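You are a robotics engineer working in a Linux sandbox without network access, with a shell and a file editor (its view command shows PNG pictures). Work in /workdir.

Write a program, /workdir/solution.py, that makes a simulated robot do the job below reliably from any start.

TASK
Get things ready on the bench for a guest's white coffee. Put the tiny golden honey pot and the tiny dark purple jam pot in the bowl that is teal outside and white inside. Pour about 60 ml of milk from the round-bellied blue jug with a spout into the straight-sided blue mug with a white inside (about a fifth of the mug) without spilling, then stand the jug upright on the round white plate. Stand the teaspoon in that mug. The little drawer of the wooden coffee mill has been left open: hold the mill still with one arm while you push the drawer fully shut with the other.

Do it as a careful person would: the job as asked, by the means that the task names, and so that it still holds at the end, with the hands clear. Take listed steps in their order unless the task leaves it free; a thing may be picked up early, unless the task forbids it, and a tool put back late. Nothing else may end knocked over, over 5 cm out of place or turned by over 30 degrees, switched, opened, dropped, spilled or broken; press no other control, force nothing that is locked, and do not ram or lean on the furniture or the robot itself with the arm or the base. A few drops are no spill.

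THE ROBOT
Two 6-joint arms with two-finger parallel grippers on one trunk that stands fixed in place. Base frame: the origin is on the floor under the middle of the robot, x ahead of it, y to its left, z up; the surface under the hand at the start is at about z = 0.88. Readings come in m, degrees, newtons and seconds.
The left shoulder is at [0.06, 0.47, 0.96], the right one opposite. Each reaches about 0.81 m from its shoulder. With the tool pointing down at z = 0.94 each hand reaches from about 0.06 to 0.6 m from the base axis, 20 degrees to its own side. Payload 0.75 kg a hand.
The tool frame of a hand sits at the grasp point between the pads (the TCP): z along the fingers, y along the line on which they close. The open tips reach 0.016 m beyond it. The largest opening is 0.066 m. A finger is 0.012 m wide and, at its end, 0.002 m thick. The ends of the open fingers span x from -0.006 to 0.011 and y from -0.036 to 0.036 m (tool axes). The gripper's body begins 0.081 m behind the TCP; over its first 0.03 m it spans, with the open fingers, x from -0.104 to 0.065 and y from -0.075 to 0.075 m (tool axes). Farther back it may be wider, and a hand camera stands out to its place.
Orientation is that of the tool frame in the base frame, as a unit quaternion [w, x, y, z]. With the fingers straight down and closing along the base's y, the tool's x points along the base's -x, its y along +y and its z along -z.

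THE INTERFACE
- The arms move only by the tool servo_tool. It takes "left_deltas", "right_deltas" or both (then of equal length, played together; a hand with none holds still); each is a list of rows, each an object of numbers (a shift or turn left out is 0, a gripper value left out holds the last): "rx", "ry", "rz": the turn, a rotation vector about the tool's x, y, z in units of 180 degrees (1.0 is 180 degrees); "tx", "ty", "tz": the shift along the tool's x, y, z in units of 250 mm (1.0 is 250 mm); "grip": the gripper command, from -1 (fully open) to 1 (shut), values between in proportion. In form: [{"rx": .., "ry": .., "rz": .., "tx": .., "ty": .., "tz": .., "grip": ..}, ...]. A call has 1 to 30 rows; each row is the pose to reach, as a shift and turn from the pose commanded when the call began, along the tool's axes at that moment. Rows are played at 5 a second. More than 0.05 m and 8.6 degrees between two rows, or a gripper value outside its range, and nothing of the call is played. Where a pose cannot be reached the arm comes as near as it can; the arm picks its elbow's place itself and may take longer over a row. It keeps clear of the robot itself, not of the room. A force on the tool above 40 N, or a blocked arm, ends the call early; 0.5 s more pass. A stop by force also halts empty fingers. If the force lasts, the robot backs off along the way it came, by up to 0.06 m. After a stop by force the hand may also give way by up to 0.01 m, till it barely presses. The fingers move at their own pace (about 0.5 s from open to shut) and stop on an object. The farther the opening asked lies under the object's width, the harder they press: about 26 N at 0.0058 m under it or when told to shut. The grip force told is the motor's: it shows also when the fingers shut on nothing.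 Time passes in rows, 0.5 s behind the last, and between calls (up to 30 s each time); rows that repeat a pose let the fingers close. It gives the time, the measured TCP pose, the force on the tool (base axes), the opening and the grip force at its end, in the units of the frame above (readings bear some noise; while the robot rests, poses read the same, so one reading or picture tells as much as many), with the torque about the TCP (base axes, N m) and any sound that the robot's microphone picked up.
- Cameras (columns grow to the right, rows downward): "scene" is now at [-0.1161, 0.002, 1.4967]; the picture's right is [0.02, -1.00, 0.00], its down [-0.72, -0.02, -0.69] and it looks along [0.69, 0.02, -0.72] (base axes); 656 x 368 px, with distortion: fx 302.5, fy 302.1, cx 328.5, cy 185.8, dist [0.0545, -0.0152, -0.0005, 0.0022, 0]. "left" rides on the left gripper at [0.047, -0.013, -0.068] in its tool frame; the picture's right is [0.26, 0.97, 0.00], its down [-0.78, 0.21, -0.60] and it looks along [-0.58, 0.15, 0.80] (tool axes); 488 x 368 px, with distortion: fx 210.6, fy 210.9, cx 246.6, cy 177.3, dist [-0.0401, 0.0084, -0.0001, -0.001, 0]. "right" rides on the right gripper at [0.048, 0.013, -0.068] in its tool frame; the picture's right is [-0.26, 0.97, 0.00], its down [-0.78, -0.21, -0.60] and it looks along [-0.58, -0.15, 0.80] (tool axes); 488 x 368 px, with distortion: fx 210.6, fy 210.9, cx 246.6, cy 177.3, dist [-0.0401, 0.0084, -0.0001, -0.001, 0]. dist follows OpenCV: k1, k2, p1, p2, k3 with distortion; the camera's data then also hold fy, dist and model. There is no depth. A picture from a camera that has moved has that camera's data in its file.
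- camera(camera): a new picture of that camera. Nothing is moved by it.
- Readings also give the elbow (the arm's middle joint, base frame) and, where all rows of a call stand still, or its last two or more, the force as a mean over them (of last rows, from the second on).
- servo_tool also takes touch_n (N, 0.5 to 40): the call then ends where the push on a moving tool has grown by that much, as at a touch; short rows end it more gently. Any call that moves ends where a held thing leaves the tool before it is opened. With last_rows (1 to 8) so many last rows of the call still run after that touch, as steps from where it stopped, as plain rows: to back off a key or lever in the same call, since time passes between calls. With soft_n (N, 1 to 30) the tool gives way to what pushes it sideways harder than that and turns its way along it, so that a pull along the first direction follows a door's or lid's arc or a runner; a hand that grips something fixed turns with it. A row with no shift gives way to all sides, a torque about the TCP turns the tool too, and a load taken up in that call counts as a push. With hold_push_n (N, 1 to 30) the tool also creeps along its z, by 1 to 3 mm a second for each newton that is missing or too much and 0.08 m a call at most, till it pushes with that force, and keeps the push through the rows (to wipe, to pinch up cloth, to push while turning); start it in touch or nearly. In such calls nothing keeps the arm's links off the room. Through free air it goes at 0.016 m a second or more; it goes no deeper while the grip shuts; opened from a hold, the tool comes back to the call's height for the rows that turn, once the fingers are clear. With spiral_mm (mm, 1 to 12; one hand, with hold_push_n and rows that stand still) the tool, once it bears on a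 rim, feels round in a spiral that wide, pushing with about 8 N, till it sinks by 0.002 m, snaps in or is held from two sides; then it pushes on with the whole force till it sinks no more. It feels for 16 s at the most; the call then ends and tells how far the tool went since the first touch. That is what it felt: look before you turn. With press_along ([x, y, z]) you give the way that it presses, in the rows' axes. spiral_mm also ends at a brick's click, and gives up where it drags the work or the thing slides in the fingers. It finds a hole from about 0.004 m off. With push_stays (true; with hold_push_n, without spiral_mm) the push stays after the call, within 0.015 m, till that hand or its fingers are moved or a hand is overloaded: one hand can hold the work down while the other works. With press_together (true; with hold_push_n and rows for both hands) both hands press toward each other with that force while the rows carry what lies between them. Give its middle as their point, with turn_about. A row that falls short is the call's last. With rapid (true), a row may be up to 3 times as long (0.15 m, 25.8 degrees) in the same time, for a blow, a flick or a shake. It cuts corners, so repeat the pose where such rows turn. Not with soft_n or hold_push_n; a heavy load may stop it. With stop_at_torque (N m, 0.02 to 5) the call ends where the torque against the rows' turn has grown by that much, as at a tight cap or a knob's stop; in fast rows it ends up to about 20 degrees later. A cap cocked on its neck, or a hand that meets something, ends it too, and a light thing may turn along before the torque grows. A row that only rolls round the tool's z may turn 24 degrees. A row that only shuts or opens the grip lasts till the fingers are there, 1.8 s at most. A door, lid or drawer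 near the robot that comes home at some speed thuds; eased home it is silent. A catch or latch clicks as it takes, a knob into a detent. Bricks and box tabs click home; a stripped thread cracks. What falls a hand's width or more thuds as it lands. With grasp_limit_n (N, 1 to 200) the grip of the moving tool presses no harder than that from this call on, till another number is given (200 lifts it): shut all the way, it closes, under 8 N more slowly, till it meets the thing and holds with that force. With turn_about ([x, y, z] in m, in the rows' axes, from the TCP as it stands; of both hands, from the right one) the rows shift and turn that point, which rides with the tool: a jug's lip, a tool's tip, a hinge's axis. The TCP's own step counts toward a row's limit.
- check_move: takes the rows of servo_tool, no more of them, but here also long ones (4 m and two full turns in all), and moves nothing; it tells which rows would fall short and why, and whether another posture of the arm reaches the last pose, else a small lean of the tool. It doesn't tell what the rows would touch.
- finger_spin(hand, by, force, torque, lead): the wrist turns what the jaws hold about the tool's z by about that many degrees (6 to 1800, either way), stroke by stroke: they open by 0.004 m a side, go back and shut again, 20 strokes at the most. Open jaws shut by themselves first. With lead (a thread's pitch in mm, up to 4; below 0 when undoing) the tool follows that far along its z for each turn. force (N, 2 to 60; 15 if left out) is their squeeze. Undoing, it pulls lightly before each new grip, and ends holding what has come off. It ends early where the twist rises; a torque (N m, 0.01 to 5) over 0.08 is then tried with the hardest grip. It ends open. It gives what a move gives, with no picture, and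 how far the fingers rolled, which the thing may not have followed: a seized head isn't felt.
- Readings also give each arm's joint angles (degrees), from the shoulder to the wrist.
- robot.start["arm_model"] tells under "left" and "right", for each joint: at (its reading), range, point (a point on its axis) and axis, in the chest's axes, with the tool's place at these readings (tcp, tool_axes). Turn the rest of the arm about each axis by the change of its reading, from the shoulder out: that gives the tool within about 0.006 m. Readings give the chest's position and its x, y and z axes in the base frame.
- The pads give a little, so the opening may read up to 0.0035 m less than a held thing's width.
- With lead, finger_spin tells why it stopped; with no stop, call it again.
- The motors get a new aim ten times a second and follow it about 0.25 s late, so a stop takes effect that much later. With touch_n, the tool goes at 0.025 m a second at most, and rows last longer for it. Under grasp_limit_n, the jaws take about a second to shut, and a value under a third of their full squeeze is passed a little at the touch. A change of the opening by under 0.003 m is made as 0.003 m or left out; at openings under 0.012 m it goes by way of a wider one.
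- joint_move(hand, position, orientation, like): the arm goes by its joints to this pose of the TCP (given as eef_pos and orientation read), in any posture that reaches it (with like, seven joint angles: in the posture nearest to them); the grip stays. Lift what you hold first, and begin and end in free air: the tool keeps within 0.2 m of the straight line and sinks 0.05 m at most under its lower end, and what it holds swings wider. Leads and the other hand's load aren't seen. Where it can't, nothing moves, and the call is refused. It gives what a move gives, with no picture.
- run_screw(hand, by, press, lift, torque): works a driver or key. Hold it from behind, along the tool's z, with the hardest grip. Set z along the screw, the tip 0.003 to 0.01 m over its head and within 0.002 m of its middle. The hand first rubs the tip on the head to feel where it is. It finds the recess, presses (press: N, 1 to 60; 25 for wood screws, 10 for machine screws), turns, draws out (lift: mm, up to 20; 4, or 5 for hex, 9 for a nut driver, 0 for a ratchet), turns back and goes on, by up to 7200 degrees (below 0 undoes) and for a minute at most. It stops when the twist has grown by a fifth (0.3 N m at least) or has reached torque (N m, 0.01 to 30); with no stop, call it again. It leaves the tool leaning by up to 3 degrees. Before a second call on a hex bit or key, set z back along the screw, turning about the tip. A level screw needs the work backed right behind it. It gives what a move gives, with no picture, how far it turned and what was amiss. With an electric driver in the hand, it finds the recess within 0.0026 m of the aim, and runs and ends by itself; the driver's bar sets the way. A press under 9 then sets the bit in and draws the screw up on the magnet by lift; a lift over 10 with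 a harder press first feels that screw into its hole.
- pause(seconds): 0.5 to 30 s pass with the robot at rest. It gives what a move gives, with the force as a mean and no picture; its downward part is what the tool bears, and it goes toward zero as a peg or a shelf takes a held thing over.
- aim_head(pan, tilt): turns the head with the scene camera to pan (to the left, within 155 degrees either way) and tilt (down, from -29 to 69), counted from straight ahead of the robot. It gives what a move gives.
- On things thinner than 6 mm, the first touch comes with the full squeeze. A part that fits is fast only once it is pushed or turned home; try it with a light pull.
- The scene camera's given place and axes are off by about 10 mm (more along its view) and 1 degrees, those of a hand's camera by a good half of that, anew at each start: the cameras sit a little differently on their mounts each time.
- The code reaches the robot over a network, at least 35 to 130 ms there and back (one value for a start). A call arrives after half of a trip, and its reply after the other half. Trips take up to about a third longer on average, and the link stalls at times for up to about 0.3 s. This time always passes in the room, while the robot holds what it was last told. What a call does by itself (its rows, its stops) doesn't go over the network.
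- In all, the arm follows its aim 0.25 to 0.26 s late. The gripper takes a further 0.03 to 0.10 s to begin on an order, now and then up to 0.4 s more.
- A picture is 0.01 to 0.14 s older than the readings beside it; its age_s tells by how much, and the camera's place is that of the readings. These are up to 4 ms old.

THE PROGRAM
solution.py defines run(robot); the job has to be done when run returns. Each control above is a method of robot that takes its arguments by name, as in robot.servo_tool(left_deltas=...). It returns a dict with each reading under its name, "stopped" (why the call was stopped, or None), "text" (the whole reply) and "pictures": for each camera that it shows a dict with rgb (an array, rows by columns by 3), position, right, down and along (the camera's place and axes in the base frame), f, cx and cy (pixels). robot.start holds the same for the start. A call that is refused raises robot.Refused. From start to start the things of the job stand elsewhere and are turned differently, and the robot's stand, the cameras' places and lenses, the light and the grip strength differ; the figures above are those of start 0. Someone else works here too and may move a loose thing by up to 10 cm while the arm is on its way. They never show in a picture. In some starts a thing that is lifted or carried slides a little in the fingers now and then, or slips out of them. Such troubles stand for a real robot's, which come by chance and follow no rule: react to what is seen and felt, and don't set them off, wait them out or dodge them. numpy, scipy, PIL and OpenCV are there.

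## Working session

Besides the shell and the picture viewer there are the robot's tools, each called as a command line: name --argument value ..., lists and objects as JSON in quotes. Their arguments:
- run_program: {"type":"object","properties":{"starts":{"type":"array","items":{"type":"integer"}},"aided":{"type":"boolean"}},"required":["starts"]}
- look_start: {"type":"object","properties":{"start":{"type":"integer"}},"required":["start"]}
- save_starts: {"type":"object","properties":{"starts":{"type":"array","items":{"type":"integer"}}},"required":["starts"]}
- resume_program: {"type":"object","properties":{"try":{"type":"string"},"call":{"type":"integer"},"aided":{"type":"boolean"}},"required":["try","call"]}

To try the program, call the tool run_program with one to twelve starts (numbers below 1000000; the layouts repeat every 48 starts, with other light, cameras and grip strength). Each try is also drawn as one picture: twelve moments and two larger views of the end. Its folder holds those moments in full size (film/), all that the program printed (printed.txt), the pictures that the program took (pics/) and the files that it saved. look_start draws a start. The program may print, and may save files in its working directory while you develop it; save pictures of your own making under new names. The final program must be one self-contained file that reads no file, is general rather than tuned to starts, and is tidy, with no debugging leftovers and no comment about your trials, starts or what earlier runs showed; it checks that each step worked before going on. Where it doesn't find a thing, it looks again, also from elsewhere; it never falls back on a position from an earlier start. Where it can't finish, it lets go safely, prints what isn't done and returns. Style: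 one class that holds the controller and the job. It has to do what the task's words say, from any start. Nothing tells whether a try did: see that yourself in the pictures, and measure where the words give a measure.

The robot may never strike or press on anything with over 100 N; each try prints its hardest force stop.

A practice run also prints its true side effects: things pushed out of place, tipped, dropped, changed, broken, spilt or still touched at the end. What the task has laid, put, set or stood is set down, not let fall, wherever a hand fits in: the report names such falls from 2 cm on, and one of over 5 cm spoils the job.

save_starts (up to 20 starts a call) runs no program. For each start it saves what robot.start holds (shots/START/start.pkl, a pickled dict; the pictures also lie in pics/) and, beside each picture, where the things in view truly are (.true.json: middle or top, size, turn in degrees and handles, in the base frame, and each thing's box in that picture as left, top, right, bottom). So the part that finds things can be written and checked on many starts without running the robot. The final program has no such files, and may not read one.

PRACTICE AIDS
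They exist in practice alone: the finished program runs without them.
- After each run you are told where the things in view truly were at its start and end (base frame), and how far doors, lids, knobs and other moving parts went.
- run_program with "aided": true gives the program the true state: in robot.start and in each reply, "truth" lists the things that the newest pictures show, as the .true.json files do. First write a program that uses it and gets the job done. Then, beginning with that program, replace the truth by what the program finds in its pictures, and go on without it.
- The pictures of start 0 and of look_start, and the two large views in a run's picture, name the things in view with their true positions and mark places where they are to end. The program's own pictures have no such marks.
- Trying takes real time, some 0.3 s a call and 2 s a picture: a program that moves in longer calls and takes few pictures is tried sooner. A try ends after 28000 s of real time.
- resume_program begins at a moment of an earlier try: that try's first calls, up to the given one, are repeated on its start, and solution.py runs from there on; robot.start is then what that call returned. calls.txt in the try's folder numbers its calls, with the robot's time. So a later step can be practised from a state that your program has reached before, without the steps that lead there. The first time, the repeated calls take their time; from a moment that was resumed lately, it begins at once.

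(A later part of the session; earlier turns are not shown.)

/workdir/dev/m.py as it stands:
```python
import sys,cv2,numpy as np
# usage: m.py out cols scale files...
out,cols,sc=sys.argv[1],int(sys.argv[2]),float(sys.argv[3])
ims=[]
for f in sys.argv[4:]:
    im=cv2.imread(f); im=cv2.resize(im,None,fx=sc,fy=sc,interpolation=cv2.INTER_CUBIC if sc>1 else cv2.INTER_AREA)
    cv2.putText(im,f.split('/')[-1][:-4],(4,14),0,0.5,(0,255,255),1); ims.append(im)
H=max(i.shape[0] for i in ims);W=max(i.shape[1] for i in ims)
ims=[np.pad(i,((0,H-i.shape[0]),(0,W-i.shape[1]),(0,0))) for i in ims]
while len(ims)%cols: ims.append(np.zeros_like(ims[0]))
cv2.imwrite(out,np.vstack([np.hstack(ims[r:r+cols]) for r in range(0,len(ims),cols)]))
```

run_program --starts '[203,201,212,213,214,215,216,217,218,219,220,221]'

```text
start 203: the program ran to its end; ended at 268 s after 234 calls; force stops 0; side effects: none; picture: runs/043_start203/film.png
truly, at the start (base frame, m): small honey pot middle [0.302, 0.176, 0.9], turned -22.0 degrees; bowl top [0.373, 0.396, 0.887], turned -68.0 degrees; small jam pot middle [0.379, 0.191, 0.9], turned 86.0 degrees; milk jug middle [0.29, 0.078, 0.93], turned 90.0 degrees; blue mug middle [0.391, -0.134, 0.924], turned -165.0 degrees; plate top [0.36, -0.31, 0.885], turned 0.0 degrees; coffee mill middle [0.524, 0.068, 0.978], turned -74.0 degrees; coffee mill drawer middle [0.456, 0.049, 0.921], slid to 0.06 (shut 0.0, open 0.075); teaspoon middle [0.27, -0.15, 0.887], turned -90.0 degrees; mug top [0.409, -0.129, 0.886], turned -165.0 degrees; coffee mill crank middle [0.54, 0.01, 1.101], turned to 0.0 degrees (shut 0.0, open 360.0); plate middle [0.36, -0.31, 0.891], turned 0.0 degrees; teal breakfast bowl middle [0.373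, 0.396, 0.911], turned -68.0 degrees; orange half middle [0.531, 0.238, 0.912], turned 8.0 degrees; orange half middle [0.529, 0.321, 0.912], turned -67.0 degrees; lettuce leaf middle [0.529, -0.313, 0.893], turned -90.0 degrees
truly, at the end (base frame, m): small honey pot middle [0.372, 0.376, 0.908], turned 9.0 degrees; bowl top [0.373, 0.396, 0.887], turned -68.0 degrees; small jam pot middle [0.375, 0.417, 0.91], turned 81.0 degrees; milk jug middle [0.35, -0.3, 0.935], turned 135.0 degrees; blue mug middle [0.391, -0.134, 0.924], turned -164.0 degrees; plate top [0.36, -0.31, 0.885], turned 0.0 degrees; coffee mill middle [0.529, 0.077, 0.978], turned -66.0 degrees; coffee mill drawer middle [0.519, 0.073, 0.921], slid to -0.0 (shut 0.0, open 0.075); teaspoon middle [0.384, -0.125, 0.95], turned -19.0 degrees; mug top [0.409, -0.129, 0.886], turned -164.0 degrees; teal breakfast bowl middle [0.373, 0.396, 0.911], turned -68.0 degrees; plate middle [0.36, -0.31, 0.891], turned 0.0 degrees; orange half middle [0.529, 0.321, 0.912], turned -67.0 degrees; orange half middle [0.53, 0.403, 0.912], turned 58.0 degrees; lettuce leaf middle [0.529, -0.313, 0.893], turned -90.0 degrees; orange half middle [0.531, 0.238, 0.912], turned 8.0 degrees
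truly, parts that move: coffee mill drawer slides from 0 (shut) to 75 (open) mm: 60 at the start, -0 to 60.2 on the way, -0 at the end; coffee mill crank turns from 0 (shut) to 360 (open) degrees: 0 at the start, 0 to 0.7 on the way, 0.7 at the end
The mug holds about 57 ml of milk.
At 214 s: the mill is not where it was.
All done.

start 201: the program ran to its end; ended at 275 s after 233 calls; force stops 0; side effects: none; picture: runs/043_start201/film.png
truly, at the start (base frame, m): small honey pot middle [0.297, 0.028, 0.9], turned -36.0 degrees; bowl top [0.415, 0.302, 0.887], turned 42.0 degrees; small jam pot middle [0.381, 0.112, 0.9], turned -101.0 degrees; milk jug middle [0.331, -0.07, 0.93], turned 9.0 degrees; blue mug middle [0.426, -0.175, 0.924], turned 5.0 degrees; plate top [0.41, -0.36, 0.885], turned 0.0 degrees; coffee mill middle [0.5, 0.01, 0.978], turned -90.0 degrees; coffee mill drawer middle [0.429, 0.01, 0.921], slid to 0.06 (shut 0.0, open 0.075); teaspoon middle [0.32, -0.2, 0.887], turned -90.0 degrees; coffee mill crank middle [0.5, -0.05, 1.101], turned to 0.0 degrees (shut 0.0, open 360.0); teal breakfast bowl middle [0.415, 0.302, 0.911], turned 42.0 degrees; plate middle [0.41, -0.36, 0.891], turned 0.0 degrees; egg middle [0.579, 0.502, 0.91], turned 161.0 degrees; lettuce leaf middle [0.577, -0.178, 0.894], turned -92.0 degrees; egg middle [0.594, 0.544, 0.91], turned 95.0 degrees; orange half middle [0.58, 0.353, 0.912], turned 58.0 degrees
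truly, at the end (base frame, m): small honey pot middle [0.395, 0.301, 0.908], turned -7.0 degrees; bowl top [0.415, 0.302, 0.887], turned 42.0 degrees; small jam pot middle [0.436, 0.303, 0.91], turned -61.0 degrees; milk jug middle [0.43, -0.372, 0.935], turned -29.0 degrees; blue mug middle [0.426, -0.175, 0.924], turned 5.0 degrees; plate top [0.41, -0.36, 0.885], turned 0.0 degrees; coffee mill middle [0.58, -0.033, 0.978], turned -86.0 degrees; coffee mill drawer middle [0.569, -0.034, 0.921], slid to 0.0 (shut 0.0, open 0.075); teaspoon middle [0.384, -0.188, 0.953], turned 45.0 degrees; mug top [0.407, -0.177, 0.886], turned 5.0 degrees; plate middle [0.41, -0.36, 0.891], turned 0.0 degrees; teal breakfast bowl middle [0.415, 0.302, 0.911], turned 42.0 degrees; lettuce leaf middle [0.579, -0.363, 0.893], turned -90.0 degrees; orange half middle [0.58, 0.353, 0.912], turned 58.0 degrees; coffee mill crank middle [0.582, -0.094, 1.101], turned to 1.8 degrees (shut 0.0, open 360.0); orange half middle [0.579, 0.271, 0.912], turned -67.0 degrees
truly, parts that move: coffee mill drawer slides from 0 (shut) to 75 (open) mm: 60 at the start, -0 to 60 on the way, 0 at the end; coffee mill crank turns from 0 (shut) to 360 (open) degrees: 0 at the start, 0 to 2.5 on the way, 1.8 at the end
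The mug holds about 61 ml of milk.
At 212 s: the mill is not where it was.
All done.

start 212: the program ran to its end; ended at 278 s after 229 calls; force stops 0; side effects: none; picture: runs/043_start212/film.png
truly, at the start (base frame, m): small honey pot middle [0.357, 0.138, 0.9], turned -118.0 degrees; bowl top [0.415, 0.431, 0.887], turned -65.0 degrees; small jam pot middle [0.489, 0.256, 0.9], turned 170.0 degrees; milk jug middle [0.378, 0.03, 0.93], turned 0.0 degrees; blue mug middle [0.411, -0.08, 0.924], turned 180.0 degrees; plate top [0.41, -0.26, 0.885], turned 0.0 degrees; coffee mill middle [0.5, 0.11, 0.978], turned -90.0 degrees; coffee mill drawer middle [0.429, 0.11, 0.921], slid to 0.06 (shut 0.0, open 0.075); teaspoon middle [0.32, -0.1, 0.887], turned -90.0 degrees; mug top [0.43, -0.08, 0.886], turned 180.0 degrees; coffee mill crank middle [0.5, 0.05, 1.101], turned to 0.0 degrees (shut 0.0, open 360.0); plate middle [0.41, -0.26, 0.891], turned 0.0 degrees; teal breakfast bowl middle [0.415, 0.431, 0.911], turned -65.0 degrees; orange half middle [0.581, 0.288, 0.912], turned 8.0 degrees; orange half middle [0.579, 0.371, 0.912], turned -67.0 degrees; lettuce leaf middle [0.579, -0.263, 0.893], turned -90.0 degrees
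truly, at the end (base frame, m): small honey pot middle [0.428, 0.445, 0.908], turned -42.0 degrees; bowl top [0.415, 0.431, 0.887], turned -65.0 degrees; small jam pot middle [0.399, 0.416, 0.91], turned 69.0 degrees; milk jug middle [0.426, -0.269, 0.935], turned -31.0 degrees; blue mug middle [0.411, -0.08, 0.924], turned 180.0 degrees; plate top [0.41, -0.26, 0.885], turned 0.0 degrees; coffee mill middle [0.516, 0.122, 0.978], turned -90.0 degrees; coffee mill drawer middle [0.505, 0.121, 0.921], slid to 0.0 (shut 0.0, open 0.075); teaspoon middle [0.427, -0.106, 0.953], turned 81.0 degrees; mug top [0.43, -0.08, 0.886], turned 180.0 degrees; teal breakfast bowl middle [0.415, 0.431, 0.911], turned -65.0 degrees; plate middle [0.41, -0.26, 0.891], turned 0.0 degrees; coffee mill crank middle [0.493, 0.066, 1.101], turned to 22.5 degrees (shut 0.0, open 360.0); orange half middle [0.579, 0.371, 0.912], turned -67.0 degrees; orange half middle [0.581, 0.288, 0.912], turned 8.0 degrees; orange half middle [0.58, 0.453, 0.912], turned 58.0 degrees
truly, parts that move: coffee mill drawer slides from 0 (shut) to 75 (open) mm: 60 at the start, -0 to 70.6 on the way, 0 at the end; coffee mill crank turns from 0 (shut) to 360 (open) degrees: 0 at the start, 0 to 26.3 on the way, 22.5 at the end
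The mug holds about 56 ml of milk.
All done.

start 213: the program ran to its end; ended at 267 s after 210 calls; force stops 0; side effects: none; picture: runs/043_start213/film.png
truly, at the start (base frame, m): small honey pot middle [0.301, 0.229, 0.9], turned -73.0 degrees; bowl top [0.332, 0.458, 0.887], turned -21.0 degrees; small jam pot middle [0.426, 0.237, 0.9], turned -127.0 degrees; milk jug middle [0.347, 0.005, 0.93], turned 99.0 degrees; blue mug middle [0.372, -0.139, 0.924], turned -171.0 degrees; plate top [0.319, -0.378, 0.885], turned 106.0 degrees; coffee mill middle [0.517, 0.071, 0.978], turned -73.0 degrees; coffee mill drawer middle [0.449, 0.05, 0.921], slid to 0.06 (shut 0.0, open 0.075); teaspoon middle [0.27, -0.15, 0.887], turned -90.0 degrees; mug top [0.39, -0.136, 0.886], turned -171.0 degrees; coffee mill crank middle [0.535, 0.013, 1.101], turned to 0.0 degrees (shut 0.0, open 360.0); lettuce leaf middle [0.527, -0.128, 0.894], turned -92.0 degrees; plate middle [0.319, -0.378, 0.891], turned 106.0 degrees; orange half middle [0.531, 0.238, 0.912], turned 8.0 degrees; lettuce leaf middle [0.528, -0.22, 0.894], turned -89.0 degrees; orange half middle [0.529, 0.321, 0.912], turned -67.0 degrees
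truly, at the end (base frame, m): small honey pot middle [0.312, 0.458, 0.908], turned -12.0 degrees; bowl top [0.332, 0.458, 0.887], turned -21.0 degrees; small jam pot middle [0.354, 0.458, 0.91], turned -128.0 degrees; milk jug middle [0.311, -0.366, 0.935], turned 121.0 degrees; blue mug middle [0.372, -0.139, 0.924], turned -171.0 degrees; plate top [0.319, -0.378, 0.885], turned 106.0 degrees; coffee mill middle [0.518, 0.074, 0.978], turned -71.0 degrees; coffee mill drawer middle [0.508, 0.071, 0.921], slid to 0.0 (shut 0.0, open 0.075); teaspoon middle [0.391, -0.162, 0.952], turned 95.0 degrees; mug top [0.39, -0.136, 0.886], turned -171.0 degrees; plate middle [0.319, -0.378, 0.891], turned 106.0 degrees; teal breakfast bowl middle [0.332, 0.458, 0.911], turned -21.0 degrees; orange half middle [0.529, 0.321, 0.912], turned -67.0 degrees; orange half middle [0.53, 0.403, 0.912], turned 58.0 degrees; lettuce leaf middle [0.529, -0.313, 0.893], turned -90.0 degrees; orange half middle [0.531, 0.238, 0.912], turned 8.0 degrees
truly, parts that move: coffee mill drawer slides from 0 (shut) to 75 (open) mm: 60 at the start, -0 to 60 on the way, 0 at the end; coffee mill crank turns from 0 (shut) to 360 (open) degrees: 0 at the start, -0.1 to 0 on the way, -0 at the end
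The mug holds about 57 ml of milk.
All done.

start 214: the program ran to its end; ended at 242 s after 220 calls; force stops 0; side effects: none; picture: runs/043_start214/film.png
truly, at the start (base frame, m): small honey pot middle [0.367, 0.281, 0.9], turned -90.0 degrees; bowl top [0.388, 0.417, 0.887], turned -150.0 degrees; small jam pot middle [0.484, 0.276, 0.9], turned -170.0 degrees; milk jug middle [0.319, 0.077, 0.93], turned -20.0 degrees; blue mug middle [0.431, -0.062, 0.924], turned -9.0 degrees; plate top [0.41, -0.26, 0.885], turned 0.0 degrees; coffee mill middle [0.559, 0.114, 0.978], turned -153.0 degrees; coffee mill drawer middle [0.527, 0.177, 0.921], slid to 0.06 (shut 0.0, open 0.075); teaspoon middle [0.315, -0.064, 0.887], turned 98.0 degrees; mug top [0.413, -0.059, 0.886], turned -9.0 degrees; coffee mill crank middle [0.505, 0.087, 1.101], turned to 0.0 degrees (shut 0.0, open 360.0); teal breakfast bowl middle [0.388, 0.417, 0.911], turned -150.0 degrees; plate middle [0.41, -0.26, 0.891], turned 0.0 degrees; orange half middle [0.581, 0.288, 0.912], turned 8.0 degrees; orange half middle [0.579, 0.371, 0.912], turned -67.0 degrees; lettuce leaf middle [0.579, -0.263, 0.893], turned -90.0 degrees
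truly, at the end (base frame, m): small honey pot middle [0.373, 0.431, 0.908], turned -76.0 degrees; bowl top [0.388, 0.417, 0.887], turned -149.0 degrees; small jam pot middle [0.401, 0.403, 0.908], turned -155.0 degrees; milk jug middle [0.416, -0.271, 0.935], turned -61.0 degrees; blue mug middle [0.431, -0.062, 0.924], turned -9.0 degrees; plate top [0.41, -0.26, 0.885], turned 0.0 degrees; coffee mill middle [0.561, 0.114, 0.978], turned -153.0 degrees; coffee mill drawer middle [0.556, 0.123, 0.921], slid to 0.0 (shut 0.0, open 0.075); teaspoon middle [0.403, -0.083, 0.951], turned 64.0 degrees; mug top [0.413, -0.059, 0.886], turned -9.0 degrees; teal breakfast bowl middle [0.388, 0.417, 0.911], turned -149.0 degrees; plate middle [0.41, -0.26, 0.891], turned 0.0 degrees; coffee mill crank middle [0.508, 0.086, 1.101], turned to 0.2 degrees (shut 0.0, open 360.0); orange half middle [0.579, 0.371, 0.912], turned -67.0 degrees; orange half middle [0.581, 0.288, 0.912], turned 8.0 degrees; orange half middle [0.58, 0.453, 0.912], turned 58.0 degrees
truly, parts that move: coffee mill drawer slides from 0 (shut) to 75 (open) mm: 60 at the start, -0 to 60 on the way, 0 at the end; coffee mill crank turns from 0 (shut) to 360 (open) degrees: 0 at the start, 0 to 0.2 on the way, 0.2 at the end
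The mug holds about 56 ml of milk.
All done.

start 215: the program ran to its end; ended at 305 s after 260 calls; force stops 0; side effects: spilled 9 ml or g; something was spilt; picture: runs/043_start215/film.png
truly, at the start (base frame, m): small honey pot middle [0.341, 0.198, 0.9], turned 14.0 degrees; bowl top [0.388, 0.465, 0.887], turned -54.0 degrees; small jam pot middle [0.477, 0.288, 0.9], turned 7.0 degrees; milk jug middle [0.389, 0.114, 0.93], turned 7.0 degrees; blue mug middle [0.457, -0.065, 0.924], turned 88.0 degrees; plate top [0.369, -0.329, 0.885], turned 5.0 degrees; coffee mill middle [0.605, 0.102, 0.979], turned -21.0 degrees; coffee mill drawer middle [0.58, 0.036, 0.923], slid to 0.0596 (shut 0.0, open 0.075); teaspoon middle [0.32, -0.1, 0.887], turned -90.0 degrees; plate middle [0.369, -0.329, 0.891], turned 5.0 degrees; coffee mill crank middle [0.663, 0.083, 1.102], turned to -0.4 degrees (shut 0.0, open 360.0); lettuce leaf middle [0.579, -0.263, 0.893], turned -90.0 degrees; orange half middle [0.581, 0.288, 0.912], turned 8.0 degrees
truly, at the end (base frame, m): small honey pot middle [0.402, 0.451, 0.908], turned 58.0 degrees; bowl top [0.388, 0.465, 0.887], turned -54.0 degrees; small jam pot middle [0.375, 0.482, 0.909], turned 43.0 degrees; milk jug middle [0.374, -0.335, 0.935], turned -44.0 degrees; blue mug middle [0.457, -0.065, 0.924], turned 88.0 degrees; plate top [0.369, -0.329, 0.885], turned 5.0 degrees; coffee mill middle [0.605, 0.104, 0.978], turned -24.0 degrees; coffee mill drawer middle [0.601, 0.094, 0.921], slid to 0.0 (shut 0.0, open 0.075); teaspoon middle [0.445, -0.107, 0.953], turned 57.0 degrees; mug top [0.456, -0.084, 0.886], turned 88.0 degrees; plate middle [0.369, -0.329, 0.891], turned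 5.0 degrees; teal breakfast bowl middle [0.388, 0.465, 0.911], turned -54.0 degrees; orange half middle [0.579, 0.371, 0.912], turned -67.0 degrees; orange half middle [0.581, 0.288, 0.912], turned 8.0 degrees; orange half middle [0.58, 0.453, 0.912], turned 58.0 degrees; lettuce leaf middle [0.579, -0.263, 0.893], turned -90.0 degrees
truly, parts that move: coffee mill drawer slides from 0 (shut) to 75 (open) mm: 59.6 at the start, -0 to 59.6 on the way, 0 at the end; coffee mill crank turns from 0 (shut) to 360 (open) degrees: -0.4 at the start, -0.4 to -0.1 on the way, -0.1 at the end
At 34 s: the jam is not where it was.
The mug holds about 63 ml of milk.
All done.

start 216: the program ran to its end; ended at 249 s after 201 calls; force stops 0; side effects: none; picture: runs/043_start216/film.png
truly, at the start (base frame, m): small honey pot middle [0.302, 0.155, 0.9], turned -98.0 degrees; bowl top [0.338, 0.39, 0.887], turned 134.0 degrees; small jam pot middle [0.387, 0.181, 0.9], turned -16.0 degrees; milk jug middle [0.328, -0.02, 0.93], turned 0.0 degrees; blue mug middle [0.387, -0.143, 0.924], turned 172.0 degrees; plate top [0.332, -0.357, 0.885], turned -177.0 degrees; coffee mill middle [0.45, 0.06, 0.978], turned -90.0 degrees; coffee mill drawer middle [0.379, 0.06, 0.921], slid to 0.06 (shut 0.0, open 0.075); teaspoon middle [0.27, -0.15, 0.887], turned -90.0 degrees; coffee mill crank middle [0.45, 0.0, 1.101], turned to 0.0 degrees (shut 0.0, open 360.0); plate middle [0.332, -0.357, 0.891], turned -177.0 degrees; lettuce leaf middle [0.527, -0.128, 0.894], turned -92.0 degrees; teal breakfast bowl middle [0.338, 0.39, 0.911], turned 134.0 degrees; orange half middle [0.531, 0.238, 0.912], turned 8.0 degrees; lettuce leaf middle [0.528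, -0.22, 0.894], turned -89.0 degrees; orange half middle [0.529, 0.321, 0.912], turned -67.0 degrees
truly, at the end (base frame, m): small honey pot middle [0.323, 0.404, 0.908], turned -86.0 degrees; bowl top [0.338, 0.39, 0.887], turned 135.0 degrees; small jam pot middle [0.352, 0.376, 0.908], turned -29.0 degrees; milk jug middle [0.348, -0.352, 0.935], turned 16.0 degrees; blue mug middle [0.387, -0.143, 0.924], turned 172.0 degrees; coffee mill middle [0.449, 0.061, 0.978], turned -90.0 degrees; coffee mill drawer middle [0.438, 0.061, 0.921], slid to 0.0 (shut 0.0, open 0.075); teaspoon middle [0.405, -0.172, 0.952], turned 98.0 degrees; mug top [0.405, -0.145, 0.886], turned 172.0 degrees; teal breakfast bowl middle [0.338, 0.39, 0.911], turned 135.0 degrees; plate middle [0.332, -0.357, 0.891], turned -177.0 degrees; orange half middle [0.529, 0.321, 0.912], turned -67.0 degrees; orange half middle [0.53, 0.403, 0.912], turned 58.0 degrees; lettuce leaf middle [0.529, -0.313, 0.893], turned -90.0 degrees; orange half middle [0.531, 0.238, 0.912], turned 8.0 degrees; lettuce leaf middle [0.528, -0.22, 0.894], turned -89.0 degrees
truly, parts that move: coffee mill drawer slides from 0 (shut) to 75 (open) mm: 60 at the start, -0 to 60.3 on the way, 0 at the end; coffee mill crank turns from 0 (shut) to 360 (open) degrees: 0 at the start, 0 to 0.5 on the way, 0.5 at the end
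At 14 s: the honey is not where it was.
The mug holds about 56 ml of milk.
All done.

start 217: the program ran to its end; ended at 255 s after 221 calls; force stops 0; side effects: none; picture: runs/043_start217/film.png
truly, at the start (base frame, m): small honey pot middle [0.42, 0.227, 0.9], turned -152.0 degrees; bowl top [0.329, 0.468, 0.887], turned -74.0 degrees; small jam pot middle [0.365, 0.118, 0.9], turned -52.0 degrees; milk jug middle [0.276, 0.054, 0.93], turned 99.0 degrees; blue mug middle [0.367, -0.101, 0.924], turned -161.0 degrees; plate top [0.36, -0.31, 0.885], turned 0.0 degrees; coffee mill middle [0.554, 0.041, 0.978], turned -156.0 degrees; coffee mill drawer middle [0.525, 0.106, 0.921], slid to 0.06 (shut 0.0, open 0.075); teaspoon middle [0.27, -0.15, 0.887], turned -90.0 degrees; mug top [0.385, -0.095, 0.886], turned -161.0 degrees; coffee mill crank middle [0.499, 0.016, 1.101], turned to 0.0 degrees (shut 0.0, open 360.0); plate middle [0.36, -0.31, 0.891], turned 0.0 degrees; orange half middle [0.531, 0.238, 0.912], turned 8.0 degrees; orange half middle [0.529, 0.321, 0.912], turned -67.0 degrees; lettuce leaf middle [0.529, -0.313, 0.893], turned -90.0 degrees; teal breakfast bowl middle [0.329, 0.468, 0.911], turned -74.0 degrees
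truly, at the end (base frame, m): small honey pot middle [0.328, 0.488, 0.908], turned -135.0 degrees; bowl top [0.329, 0.468, 0.887], turned -74.0 degrees; small jam pot middle [0.328, 0.447, 0.91], turned 43.0 degrees; milk jug middle [0.35, -0.3, 0.935], turned 136.0 degrees; blue mug middle [0.367, -0.101, 0.924], turned -161.0 degrees; plate top [0.36, -0.31, 0.885], turned 0.0 degrees; coffee mill middle [0.556, 0.04, 0.978], turned -155.0 degrees; coffee mill drawer middle [0.551, 0.05, 0.921], slid to 0.0 (shut 0.0, open 0.075); teaspoon middle [0.362, -0.098, 0.948], turned -30.0 degrees; mug top [0.385, -0.095, 0.886], turned -161.0 degrees; teal breakfast bowl middle [0.329, 0.468, 0.911], turned -74.0 degrees; plate middle [0.36, -0.31, 0.891], turned 0.0 degrees; orange half middle [0.529, 0.321, 0.912], turned -67.0 degrees; orange half middle [0.53, 0.403, 0.912], turned 58.0 degrees; lettuce leaf middle [0.529, -0.313, 0.893], turned -90.0 degrees; orange half middle [0.531, 0.238, 0.912], turned 8.0 degrees
truly, parts that move: coffee mill drawer slides from 0 (shut) to 75 (open) mm: 60 at the start, -0 to 60 on the way, 0 at the end; coffee mill crank turns from 0 (shut) to 360 (open) degrees: 0 at the start, 0 to 0.2 on the way, 0.2 at the end
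At 12 s: the honey is not where it was.
The mug holds about 56 ml of milk.
At 172 s: the left arm was stopped in row 7 (left hand): the held thing left the tool.
All done.

start 218: the program ran to its end; ended at 246 s after 214 calls; force stops 0; side effects: none; picture: runs/043_start218/film.png
truly, at the start (base frame, m): small honey pot middle [0.29, 0.098, 0.9], turned -103.0 degrees; bowl top [0.28, 0.269, 0.887], turned -180.0 degrees; small jam pot middle [0.388, 0.241, 0.9], turned -7.0 degrees; milk jug middle [0.331, -0.013, 0.93], turned 8.0 degrees; blue mug middle [0.361, -0.13, 0.924], turned 180.0 degrees; plate top [0.36, -0.31, 0.885], turned 0.0 degrees; coffee mill middle [0.509, 0.076, 0.978], turned -164.0 degrees; coffee mill drawer middle [0.49, 0.144, 0.921], slid to 0.06 (shut 0.0, open 0.075); teaspoon middle [0.27, -0.15, 0.887], turned -90.0 degrees; mug top [0.38, -0.13, 0.886], turned 180.0 degrees; coffee mill crank middle [0.451, 0.06, 1.101], turned to 0.0 degrees (shut 0.0, open 360.0); teal breakfast bowl middle [0.28, 0.269, 0.911], turned -180.0 degrees; orange half middle [0.531, 0.238, 0.912], turned 8.0 degrees; plate middle [0.36, -0.31, 0.891], turned 0.0 degrees; orange half middle [0.529, 0.321, 0.912], turned -67.0 degrees; lettuce leaf middle [0.527, -0.128, 0.894], turned -92.0 degrees
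truly, at the end (base frame, m): small honey pot middle [0.293, 0.282, 0.907], turned -118.0 degrees; bowl top [0.28, 0.269, 0.887], turned -180.0 degrees; small jam pot middle [0.265, 0.253, 0.91], turned 36.0 degrees; milk jug middle [0.379, -0.31, 0.935], turned 1.0 degrees; blue mug middle [0.361, -0.13, 0.924], turned 180.0 degrees; plate top [0.36, -0.31, 0.885], turned 0.0 degrees; coffee mill middle [0.51, 0.074, 0.978], turned -164.0 degrees; coffee mill drawer middle [0.507, 0.084, 0.921], slid to -0.0 (shut 0.0, open 0.075); teaspoon middle [0.356, -0.139, 0.951], turned 17.0 degrees; mug top [0.38, -0.13, 0.886], turned 180.0 degrees; teal breakfast bowl middle [0.28, 0.269, 0.911], turned -180.0 degrees; plate middle [0.36, -0.31, 0.891], turned 0.0 degrees; coffee mill crank middle [0.452, 0.057, 1.101], turned to -0.3 degrees (shut 0.0, open 360.0); orange half middle [0.529, 0.321, 0.912], turned -67.0 degrees; orange half middle [0.53, 0.403, 0.912], turned 58.0 degrees; lettuce leaf middle [0.529, -0.313, 0.893], turned -90.0 degrees
truly, parts that move: coffee mill drawer slides from 0 (shut) to 75 (open) mm: 60 at the start, -0 to 60 on the way, -0 at the end; coffee mill crank turns from 0 (shut) to 360 (open) degrees: 0 at the start, -0.3 to 0 on the way, -0.3 at the end
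The mug holds about 57 ml of milk.
All done.

start 219: the program ran to its end; ended at 290 s after 233 calls; force stops 0; side effects: none; picture: runs/043_start219/film.png
truly, at the start (base frame, m): small honey pot middle [0.392, 0.153, 0.9], turned -42.0 degrees; bowl top [0.461, 0.37, 0.887], turned -78.0 degrees; small jam pot middle [0.538, 0.23, 0.9], turned -113.0 degrees; milk jug middle [0.428, 0.03, 0.93], turned 0.0 degrees; blue mug middle [0.461, -0.08, 0.924], turned 180.0 degrees; plate top [0.46, -0.26, 0.885], turned 0.0 degrees; coffee mill middle [0.55, 0.11, 0.978], turned -90.0 degrees; coffee mill drawer middle [0.479, 0.11, 0.921], slid to 0.06 (shut 0.0, open 0.075); teaspoon middle [0.37, -0.1, 0.887], turned -90.0 degrees; coffee mill crank middle [0.55, 0.05, 1.101], turned to 0.0 degrees (shut 0.0, open 360.0); teal breakfast bowl middle [0.461, 0.37, 0.911], turned -78.0 degrees; plate middle [0.46, -0.26, 0.891], turned 0.0 degrees; orange half middle [0.631, 0.288, 0.912], turned 8.0 degrees
truly, at the end (base frame, m): small honey pot middle [0.475, 0.356, 0.907], turned -28.0 degrees; bowl top [0.461, 0.369, 0.887], turned -77.0 degrees; small jam pot middle [0.448, 0.385, 0.909], turned 116.0 degrees; milk jug middle [0.467, -0.272, 0.935], turned -59.0 degrees; blue mug middle [0.461, -0.08, 0.924], turned 180.0 degrees; plate top [0.46, -0.26, 0.885], turned 0.0 degrees; coffee mill middle [0.553, 0.116, 0.978], turned -85.0 degrees; coffee mill drawer middle [0.542, 0.115, 0.921], slid to 0.0 (shut 0.0, open 0.075); teaspoon middle [0.461, -0.098, 0.952], turned 36.0 degrees; mug top [0.48, -0.08, 0.886], turned 180.0 degrees; teal breakfast bowl middle [0.461, 0.369, 0.911], turned -77.0 degrees; plate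 middle [0.46, -0.26, 0.891], turned 0.0 degrees; coffee mill crank middle [0.558, 0.056, 1.101], turned to 0.2 degrees (shut 0.0, open 360.0)
truly, parts that move: coffee mill drawer slides from 0 (shut) to 75 (open) mm: 60 at the start, -0 to 60 on the way, 0 at the end; coffee mill crank turns from 0 (shut) to 360 (open) degrees: 0 at the start, 0 to 0.2 on the way, 0.2 at the end
At 34 s: the jam is not where it was.
The mug holds about 64 ml of milk.
All done.

start 220: the program ran to its end; ended at 272 s after 218 calls; force stops 0; side effects: none; picture: runs/043_start220/film.png
truly, at the start (base frame, m): small honey pot middle [0.289, 0.194, 0.9], turned 92.0 degrees; bowl top [0.355, 0.368, 0.887], turned -35.0 degrees; small jam pot middle [0.35, 0.183, 0.9], turned -81.0 degrees; milk jug middle [0.277, 0.004, 0.93], turned 102.0 degrees; blue mug middle [0.361, -0.13, 0.924], turned 180.0 degrees; plate top [0.36, -0.31, 0.885], turned 0.0 degrees; coffee mill middle [0.491, 0.033, 0.978], turned -85.0 degrees; coffee mill drawer middle [0.42, 0.027, 0.921], slid to 0.06 (shut 0.0, open 0.075); teaspoon middle [0.27, -0.15, 0.887], turned -90.0 degrees; coffee mill crank middle [0.496, -0.027, 1.101], turned to 0.0 degrees (shut 0.0, open 360.0); plate middle [0.36, -0.31, 0.891], turned 0.0 degrees; lettuce leaf middle [0.527, -0.128, 0.894], turned -92.0 degrees; teal breakfast bowl middle [0.355, 0.368, 0.911], turned -35.0 degrees; orange half middle [0.531, 0.238, 0.912], turned 8.0 degrees; lettuce leaf middle [0.528, -0.22, 0.894], turned -89.0 degrees; tray of washed lettuce middle [0.565, -0.22, 0.892], turned -90.0 degrees
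truly, at the end (base frame, m): small honey pot middle [0.369, 0.38, 0.907], turned 106.0 degrees; bowl top [0.354, 0.368, 0.887], turned -35.0 degrees; small jam pot middle [0.338, 0.354, 0.91], turned -38.0 degrees; milk jug middle [0.378, -0.314, 0.935], turned -15.0 degrees; blue mug middle [0.361, -0.13, 0.924], turned 180.0 degrees; plate top [0.36, -0.31, 0.885], turned 0.0 degrees; coffee mill middle [0.489, 0.032, 0.978], turned -88.0 degrees; coffee mill drawer middle [0.478, 0.032, 0.921], slid to 0.0 (shut 0.0, open 0.075); teaspoon middle [0.355, -0.129, 0.952], turned -9.0 degrees; mug top [0.38, -0.13, 0.886], turned 180.0 degrees; teal breakfast bowl middle [0.354, 0.368, 0.911], turned -35.0 degrees; plate middle [0.36, -0.31, 0.891], turned 0.0 degrees; orange half middle [0.529, 0.321, 0.912], turned -67.0 degrees; orange half middle [0.53, 0.403, 0.912], turned 58.0 degrees; lettuce leaf middle [0.529, -0.313, 0.893], turned -90.0 degrees; orange half middle [0.531, 0.238, 0.912], turned 8.0 degrees
truly, parts that move: coffee mill drawer slides from 0 (shut) to 75 (open) mm: 60 at the start, -0 to 60.1 on the way, 0 at the end; coffee mill crank turns from 0 (shut) to 360 (open) degrees: 0 at the start, 0 to 0 on the way, -0 at the end
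The mug holds about 57 ml of milk.
All done.

start 221: the program ran to its end; ended at 263 s after 231 calls; force stops 0; side effects: none; picture: runs/043_start221/film.png
truly, at the start (base frame, m): small honey pot middle [0.508, 0.264, 0.9], turned -125.0 degrees; bowl top [0.447, 0.389, 0.887], turned -11.0 degrees; small jam pot middle [0.585, 0.24, 0.9], turned 31.0 degrees; milk jug middle [0.478, 0.03, 0.93], turned 0.0 degrees; blue mug middle [0.532, -0.067, 0.924], turned 7.0 degrees; plate top [0.51, -0.26, 0.885], turned 0.0 degrees; coffee mill middle [0.6, 0.11, 0.978], turned -90.0 degrees; coffee mill drawer middle [0.529, 0.11, 0.921], slid to 0.06 (shut 0.0, open 0.075); teaspoon middle [0.42, -0.1, 0.887], turned -90.0 degrees; coffee mill crank middle [0.6, 0.05, 1.101], turned to 0.0 degrees (shut 0.0, open 360.0); teal breakfast bowl middle [0.447, 0.389, 0.911], turned -11.0 degrees; plate middle [0.51, -0.26, 0.891], turned 0.0 degrees
truly, at the end (base frame, m): small honey pot middle [0.433, 0.402, 0.908], turned -141.0 degrees; bowl top [0.447, 0.388, 0.887], turned -9.0 degrees; small jam pot middle [0.462, 0.371, 0.91], turned 15.0 degrees; milk jug middle [0.515, -0.275, 0.935], turned -76.0 degrees; blue mug middle [0.532, -0.067, 0.924], turned 7.0 degrees; plate top [0.51, -0.26, 0.885], turned 0.0 degrees; coffee mill middle [0.602, 0.109, 0.978], turned -91.0 degrees; coffee mill drawer middle [0.591, 0.109, 0.921], slid to 0.0 (shut 0.0, open 0.075); teaspoon middle [0.49, -0.077, 0.953], turned 10.0 degrees; mug top [0.514, -0.069, 0.886], turned 7.0 degrees; teal breakfast bowl middle [0.447, 0.388, 0.911], turned -9.0 degrees; plate middle [0.51, -0.26, 0.891], turned 0.0 degrees
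truly, parts that move: coffee mill drawer slides from 0 (shut) to 75 (open) mm: 60 at the start, -0 to 60 on the way, 0 at the end; coffee mill crank turns from 0 (shut) to 360 (open) degrees: 0 at the start, 0 to 0 on the way, 0 at the end
The mug holds about 61 ml of milk.
All done.
```

```bash
cd /workdir; grep -v "settle\|^      #" runs/043_start215/log.txt | sed -n '/pour the milk/,/stand the teaspoon/p' | cut -c1-200
```

```text
 t=59.1 STEP pour the milk
  [39] t=59.1 cpu=10 scene bowl:0.62 drawer:0.77 jug:0.91 mill:0.87 mug:0.84 plate:1.00 spoon:0.79 
 t=62.6 prospects [0.0069 0.0071 0.0089 0.0089 0.0076 0.0075]
 t=62.6 choose jug left 0.0503 [-0.09  0.   -1.  ] [-1.   -0.    0.09]
  [40] t=66.2 cpu=10 left jug:0.97 mill:0.93 
  [41] t=70.4 cpu=10 left jug:1.00 mill:0.84 
  [42] t=74.0 cpu=11 left jug:0.99 mill:0.92 
 t=77.9 gripped jug 0.0598 32.9
  [43] t=79.1 cpu=11 left jug:0.99 mill:0.92 
  [44] t=86.0 cpu=11 left drawer:1.00 jug:0.99 mill:0.89 mug:0.67 plate:0.99 spoon:0.61 
  [45] t=89.7 cpu=11 left drawer:0.92 jug:0.99 mill:0.87 mug:0.64 plate:0.99 spoon:0.48 
 t=92.6 set down jug [359.3  97.6 881. ] [ 0. -0.  1.]
  [46] t=95.3 cpu=11 left drawer:0.85 jug:0.98 mill:0.90 mug:0.61 plate:1.00 spoon:0.72 
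 t=98.1 handle grasps [-0.0009  0.0005  0.0129  0.0105  0.0116  0.0091]
  [47] t=101.0 cpu=11 right drawer:0.84 jug:1.00 mill:0.70 mug:0.95 
  [48] t=104.6 cpu=11 right jug:1.00 GONE mill
  [49] t=108.2 cpu=11 right jug:0.97 
 t=110.8 gripped jug 0.0094 32.7
  [50] t=112.0 cpu=12 right jug:1.00 mill:0.73 
 t=112.0 pour plan 0.0084 [310. -16.] [0.458 0.034 1.15 ]
  [51] t=119.3 cpu=12 right plate:1.00 
  [52] t=124.2 cpu=13 left drawer:0.38 jug:0.70 mill:0.71 mug:0.57 plate:0.86 spoon:0.88 
  [53] t=130.4 cpu=13 right plate:1.00 
  [54] t=134.1 cpu=13 left drawer:0.44 jug:0.90 mill:0.74 mug:0.56 plate:0.79 spoon:0.80 
  MILK [54] level 6.0 ml 0 strength 0.021 lowest 6.0 clear 1.00 tilt 34.0
 t=134.1 portion 53.5 53.0 0
  [55] t=134.1 cpu=13 right plate:1.00 
  [56] t=140.3 cpu=13 right plate:1.00 
  [57] t=144.2 cpu=13 left drawer:0.44 jug:0.66 mill:0.73 mug:0.54 plate:0.86 spoon:0.88 
  MILK [57] level 6.0 ml 0 strength 0.016 lowest 6.0 clear 1.00 tilt 30.7
 t=144.2 portion 60.5 60.5 0
  [58] t=144.2 cpu=13 right plate:1.00 
  [59] t=151.2 cpu=14 right plate:1.00 
  [60] t=155.5 cpu=14 left drawer:0.56 jug:0.76 mill:0.74 mug:0.52 plate:0.85 spoon:0.84 
  MILK [60] level 21.0 ml 52 strength 0.017 lowest 6.0 clear 1.00 tilt 31.7
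 t=155.5 portion 68.0 68.2 0
  [61] t=155.5 cpu=14 right plate:1.00 
  [62] t=162.9 cpu=14 right plate:1.00 
  [63] t=167.4 cpu=14 left drawer:0.59 jug:0.74 mill:0.74 mug:0.55 spoon:0.85 
  MILK [63] level 6.0 ml 0 strength 0.034 lowest 6.0 clear 1.00 tilt 31.9
 t=167.4 portion 75.7 75.6 0
  [64] t=167.4 cpu=14 right plate:1.00 
  [65] t=175.3 cpu=14 right plate:1.00 
  [66] t=180.2 cpu=15 left drawer:0.54 jug:0.90 mill:0.78 mug:0.69 spoon:0.80 
  MILK [66] level 17.5 ml 40 strength 0.041 lowest 6.0 clear 1.00 tilt 31.2
 t=180.2 portion 83.1 83.3 40
  [67] t=180.2 cpu=15 right plate:1.00 
  [68] t=188.2 cpu=15 right plate:1.00 
  [69] t=193.1 cpu=15 left drawer:0.64 jug:0.81 mill:0.74 mug:0.67 spoon:0.76 
  MILK [69] level 24.0 ml 63 strength 0.052 lowest 6.0 clear 1.00 tilt 33.7
 t=193.1 portion 84.5 84.5 63
  [70] t=193.1 cpu=15 right plate:1.00 
 t=198.2 STEP stand the jug on the plate
  [71] t=198.2 cpu=15 scene bowl:0.69 drawer:0.85 jug:0.91 mill:0.88 mug:0.79 plate:1.00 spoon:0.97 
  [72] t=201.6 cpu=15 right plate:0.88 
  [73] t=205.4 cpu=16 right plate:0.97 
 t=208.3 set down jug [2.  0.8 5.7] [-0.   -0.01  1.  ]
  [74] t=211.2 cpu=16 right jug:0.70 plate:0.98 
 t=211.2 jug on plate [-8.  7.  6.] 1
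 t=211.2 STEP stand the teaspoon in the mug
```

View /workdir/runs/043_start215/film.png

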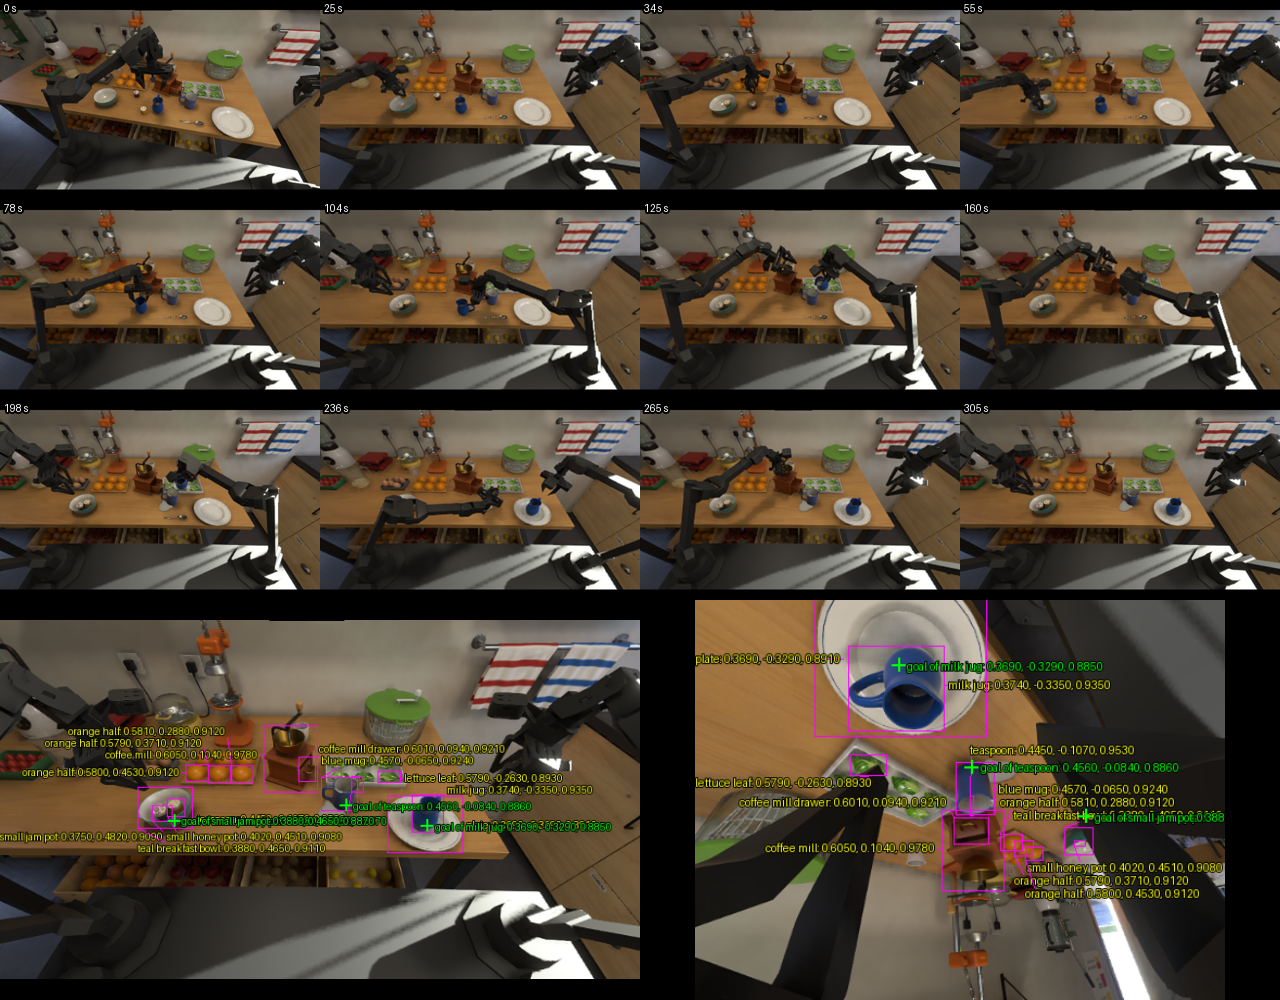

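```bash
cd /workdir/runs/043_start215; python3 ../../dev/m.py /tmp/a.png 3 0.55 ov_050_right.jpg ov_051_right.jpg ov_052_left.jpg ov_054_left.jpg ov_062_right.jpg ov_063_left.jpg ov_065_right.jpg ov_066_left.jpg ov_069_left.jpg; grep "^      #" log.txt | sed -n '/t=110.8/,/t=211/p' | grep " r " | cut -c1-150 | head -40
```

```text
      #110 servo r n=1 t=110.8 p=[0.3481, 0.0567, 0.958] w=0.0094 g=32.7 F=[16.5, 24.5, 2.0] q=[58, 36, 59, 12, 63, -20] 
      #111 servo r n=3 t=112.0 p=[0.3471, 0.0572, 0.9891] w=0.009 g=33.2 F=[-6.4, -7.2, -13.0] q=[58, 36, 53, 12, 69, -19] 
      #113 servo r n=25 t=118.5 p=[0.4944, -0.1676, 1.0334] w=0.009 g=33.0 F=[-18.1, -14.2, -10.4] q=[39, 33, 48, -10, 93, -74] 
      #114 servo r n=1 t=119.3 p=[0.4958, -0.1664, 1.0374] w=0.009 g=33.4 F=[3.8, 1.6, -9.5] q=[39, 32, 48, -10, 93, -74] 
      #118 servo r n=1 t=125.2 p=[0.4977, -0.1688, 1.0467] w=0.009 g=32.9 F=[26.4, 21.7, 9.8] q=[38, 31, 48, -9, 92, -76] 
      #119 servo r n=8 t=127.3 p=[0.4897, -0.1571, 1.0501] w=0.0086 g=32.9 F=[-8.4, -8.4, -5.4] q=[46, 32, 50, -26, 92, -70] 
      #120 pause r n=0 t=130.4 p=[0.4898, -0.157, 1.0499] w=0.0086 g=33.3 F=[-4.0, -5.3, -3.6] q=[46, 32, 50, -27, 92, -70] 
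      #122 servo r n=7 t=132.5 p=[0.5003, -0.1695, 1.0467] w=0.0086 g=32.9 F=[-1.4, -1.2, -13.2] q=[38, 31, 48, -9, 91, -76] 
      #123 pause r n=0 t=134.1 p=[0.5005, -0.1691, 1.0477] w=0.0086 g=33.3 F=[3.8, 2.8, -8.1] q=[38, 31, 48, -9, 91, -76] 
      #126 servo r n=11 t=137.2 p=[0.4831, -0.1529, 1.0536] w=0.0086 g=33.4 F=[1.1, 1.3, 0.9] q=[50, 33, 50, -36, 94, -67] 
      #127 pause r n=0 t=140.3 p=[0.4828, -0.1531, 1.0525] w=0.0086 g=33.5 F=[-0.2, -1.7, -0.5] q=[50, 33, 51, -36, 94, -67] 
      #129 servo r n=8 t=142.6 p=[0.4989, -0.1699, 1.0457] w=0.0086 g=32.9 F=[3.3, 3.3, -7.7] q=[38, 32, 48, -11, 93, -74] 
      #130 pause r n=0 t=144.2 p=[0.4989, -0.1701, 1.0466] w=0.0086 g=32.6 F=[3.9, 4.8, -7.1] q=[38, 32, 48, -11, 93, -74] 
      #133 servo r n=15 t=148.1 p=[0.4772, -0.1463, 1.0615] w=0.0086 g=32.9 F=[2.7, 1.4, 1.5] q=[54, 35, 51, -49, 96, -64] 
      #134 pause r n=0 t=151.2 p=[0.4771, -0.1462, 1.0604] w=0.0083 g=32.6 F=[1.1, -0.5, 0.1] q=[54, 35, 51, -49, 96, -64] 
      #136 servo r n=10 t=153.9 p=[0.5003, -0.1694, 1.0507] w=0.0083 g=32.7 F=[3.2, 3.1, -9.0] q=[40, 32, 47, -16, 93, -73] 
      #137 pause r n=0 t=155.5 p=[0.5002, -0.1692, 1.0517] w=0.0083 g=33.0 F=[5.1, 4.5, -8.3] q=[40, 32, 47, -16, 93, -73] 
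      #140 servo r n=17 t=159.8 p=[0.4712, -0.1429, 1.0638] w=0.0083 g=33.4 F=[-4.6, -10.4, -3.6] q=[58, 36, 55, -60, 98, -60] 
      #141 pause r n=0 t=162.9 p=[0.4711, -0.1427, 1.0633] w=0.0083 g=32.9 F=[-3.5, -6.9, -2.6] q=[58, 36, 55, -60, 98, -60] 
      #143 servo r n=11 t=165.8 p=[0.4982, -0.1741, 1.0493] w=0.0083 g=32.7 F=[-2.4, -1.4, -11.5] q=[42, 30, 51, -21, 91, -71] 
      #144 pause r n=0 t=167.4 p=[0.4988, -0.1743, 1.0507] w=0.0083 g=32.8 F=[-0.2, -0.6, -10.8] q=[42, 30, 51, -21, 91, -71] 
      #147 servo r n=19 t=172.2 p=[0.4636, -0.1343, 1.0722] w=0.0083 g=32.9 F=[-2.8, -7.0, -2.8] q=[60, 39, 56, -71, 101, -57] 
      #148 pause r n=0 t=175.3 p=[0.4632, -0.134, 1.0718] w=0.0083 g=32.8 F=[-1.0, -3.4, -1.5] q=[60, 39, 56, -71, 101, -57] 
      #150 servo r n=13 t=178.6 p=[0.5011, -0.1761, 1.0585] w=0.0079 g=33.1 F=[-1.0, -0.7, -11.5] q=[43, 30, 51, -25, 91, -70] 
      #151 pause r n=0 t=180.2 p=[0.5015, -0.1756, 1.0592] w=0.0083 g=32.8 F=[2.6, 4.2, -7.0] q=[43, 30, 51, -25, 91, -70] 
      #154 servo r n=20 t=185.1 p=[0.4612, -0.1341, 1.0725] w=0.0079 g=33.1 F=[-4.5, -10.4, -1.6] q=[61, 40, 58, -76, 102, -57] 
      #155 pause r n=0 t=188.2 p=[0.4611, -0.1339, 1.0721] w=0.0079 g=32.6 F=[-4.2, -9.1, -2.6] q=[61, 40, 58, -76, 102, -57] 
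      #157 servo r n=13 t=191.5 p=[0.4994, -0.1758, 1.0534] w=0.0079 g=33.3 F=[8.0, 9.8, -3.4] q=[45, 29, 55, -30, 89, -67] 
      #158 pause r n=0 t=193.1 p=[0.4994, -0.1755, 1.0541] w=0.0079 g=32.9 F=[8.9, 10.5, -2.5] q=[45, 29, 54, -30, 89, -67] 
      #163 servo r n=13 t=201.6 p=[0.4055, -0.3669, 1.0081] w=0.0079 g=33.2 F=[16.6, 5.3, 1.1] q=[13, -2, 103, 8, 74, -119] 
      #165 servo r n=3 t=202.9 p=[0.4006, -0.3654, 0.969] w=0.0079 g=32.9 F=[2.6, -0.3, 4.7] q=[13, -1, 110, 8, 67, -119] 
      #166 servo r n=1 t=203.7 p=[0.4032, -0.3684, 0.9645] w=0.0079 g=33.3 F=[-14.8, -3.9, -6.4] q=[13, 0, 109, 7, 67, -118] 
      #167 servo r n=1 t=204.6 p=[0.4059, -0.3635, 0.9699] w=0.0079 g=32.9 F=[-0.8, -2.0, -11.8] q=[13, 0, 108, 8, 67, -118] 
      #168 servo r n=1 t=205.4 p=[0.4054, -0.3632, 0.9725] w=0.0079 g=33.1 F=[17.0, 5.1, 0.0] q=[13, -1, 108, 8, 67, -119] 
      #170 servo r n=1 t=206.3 p=[0.4039, -0.3641, 0.9709] w=0.0079 g=32.9 F=[13.4, 4.1, -0.2] q=[13, -1, 109, 8, 67, -119] 
      #171 servo r n=1 t=207.1 p=[0.4019, -0.3649, 0.9685] w=0.0079 g=32.8 F=[13.2, 4.7, 0.7] q=[13, -1, 109, 8, 67, -119] 
      #172 servo r n=3 t=208.3 p=[0.4044, -0.3642, 0.9571] w=0.0083 g=32.7 F=[10.1, 1.1, 15.6] q=[13, 0, 110, 9, 64, -119] 
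      #173 servo r n=1 t=209.2 p=[0.4026, -0.3648, 0.954] w=0.0302 g=0.1 F=[4.3, 1.3, 5.8] q=[13, 0, 111, 9, 64, -119] 
      #174 servo r n=7 t=211.2 p=[0.3967, -0.3744, 1.025] w=0.0302 g=0.1 F=[-1.1, -0.1, -9.5] q=[11, -5, 103, 8, 77, -118] 
```

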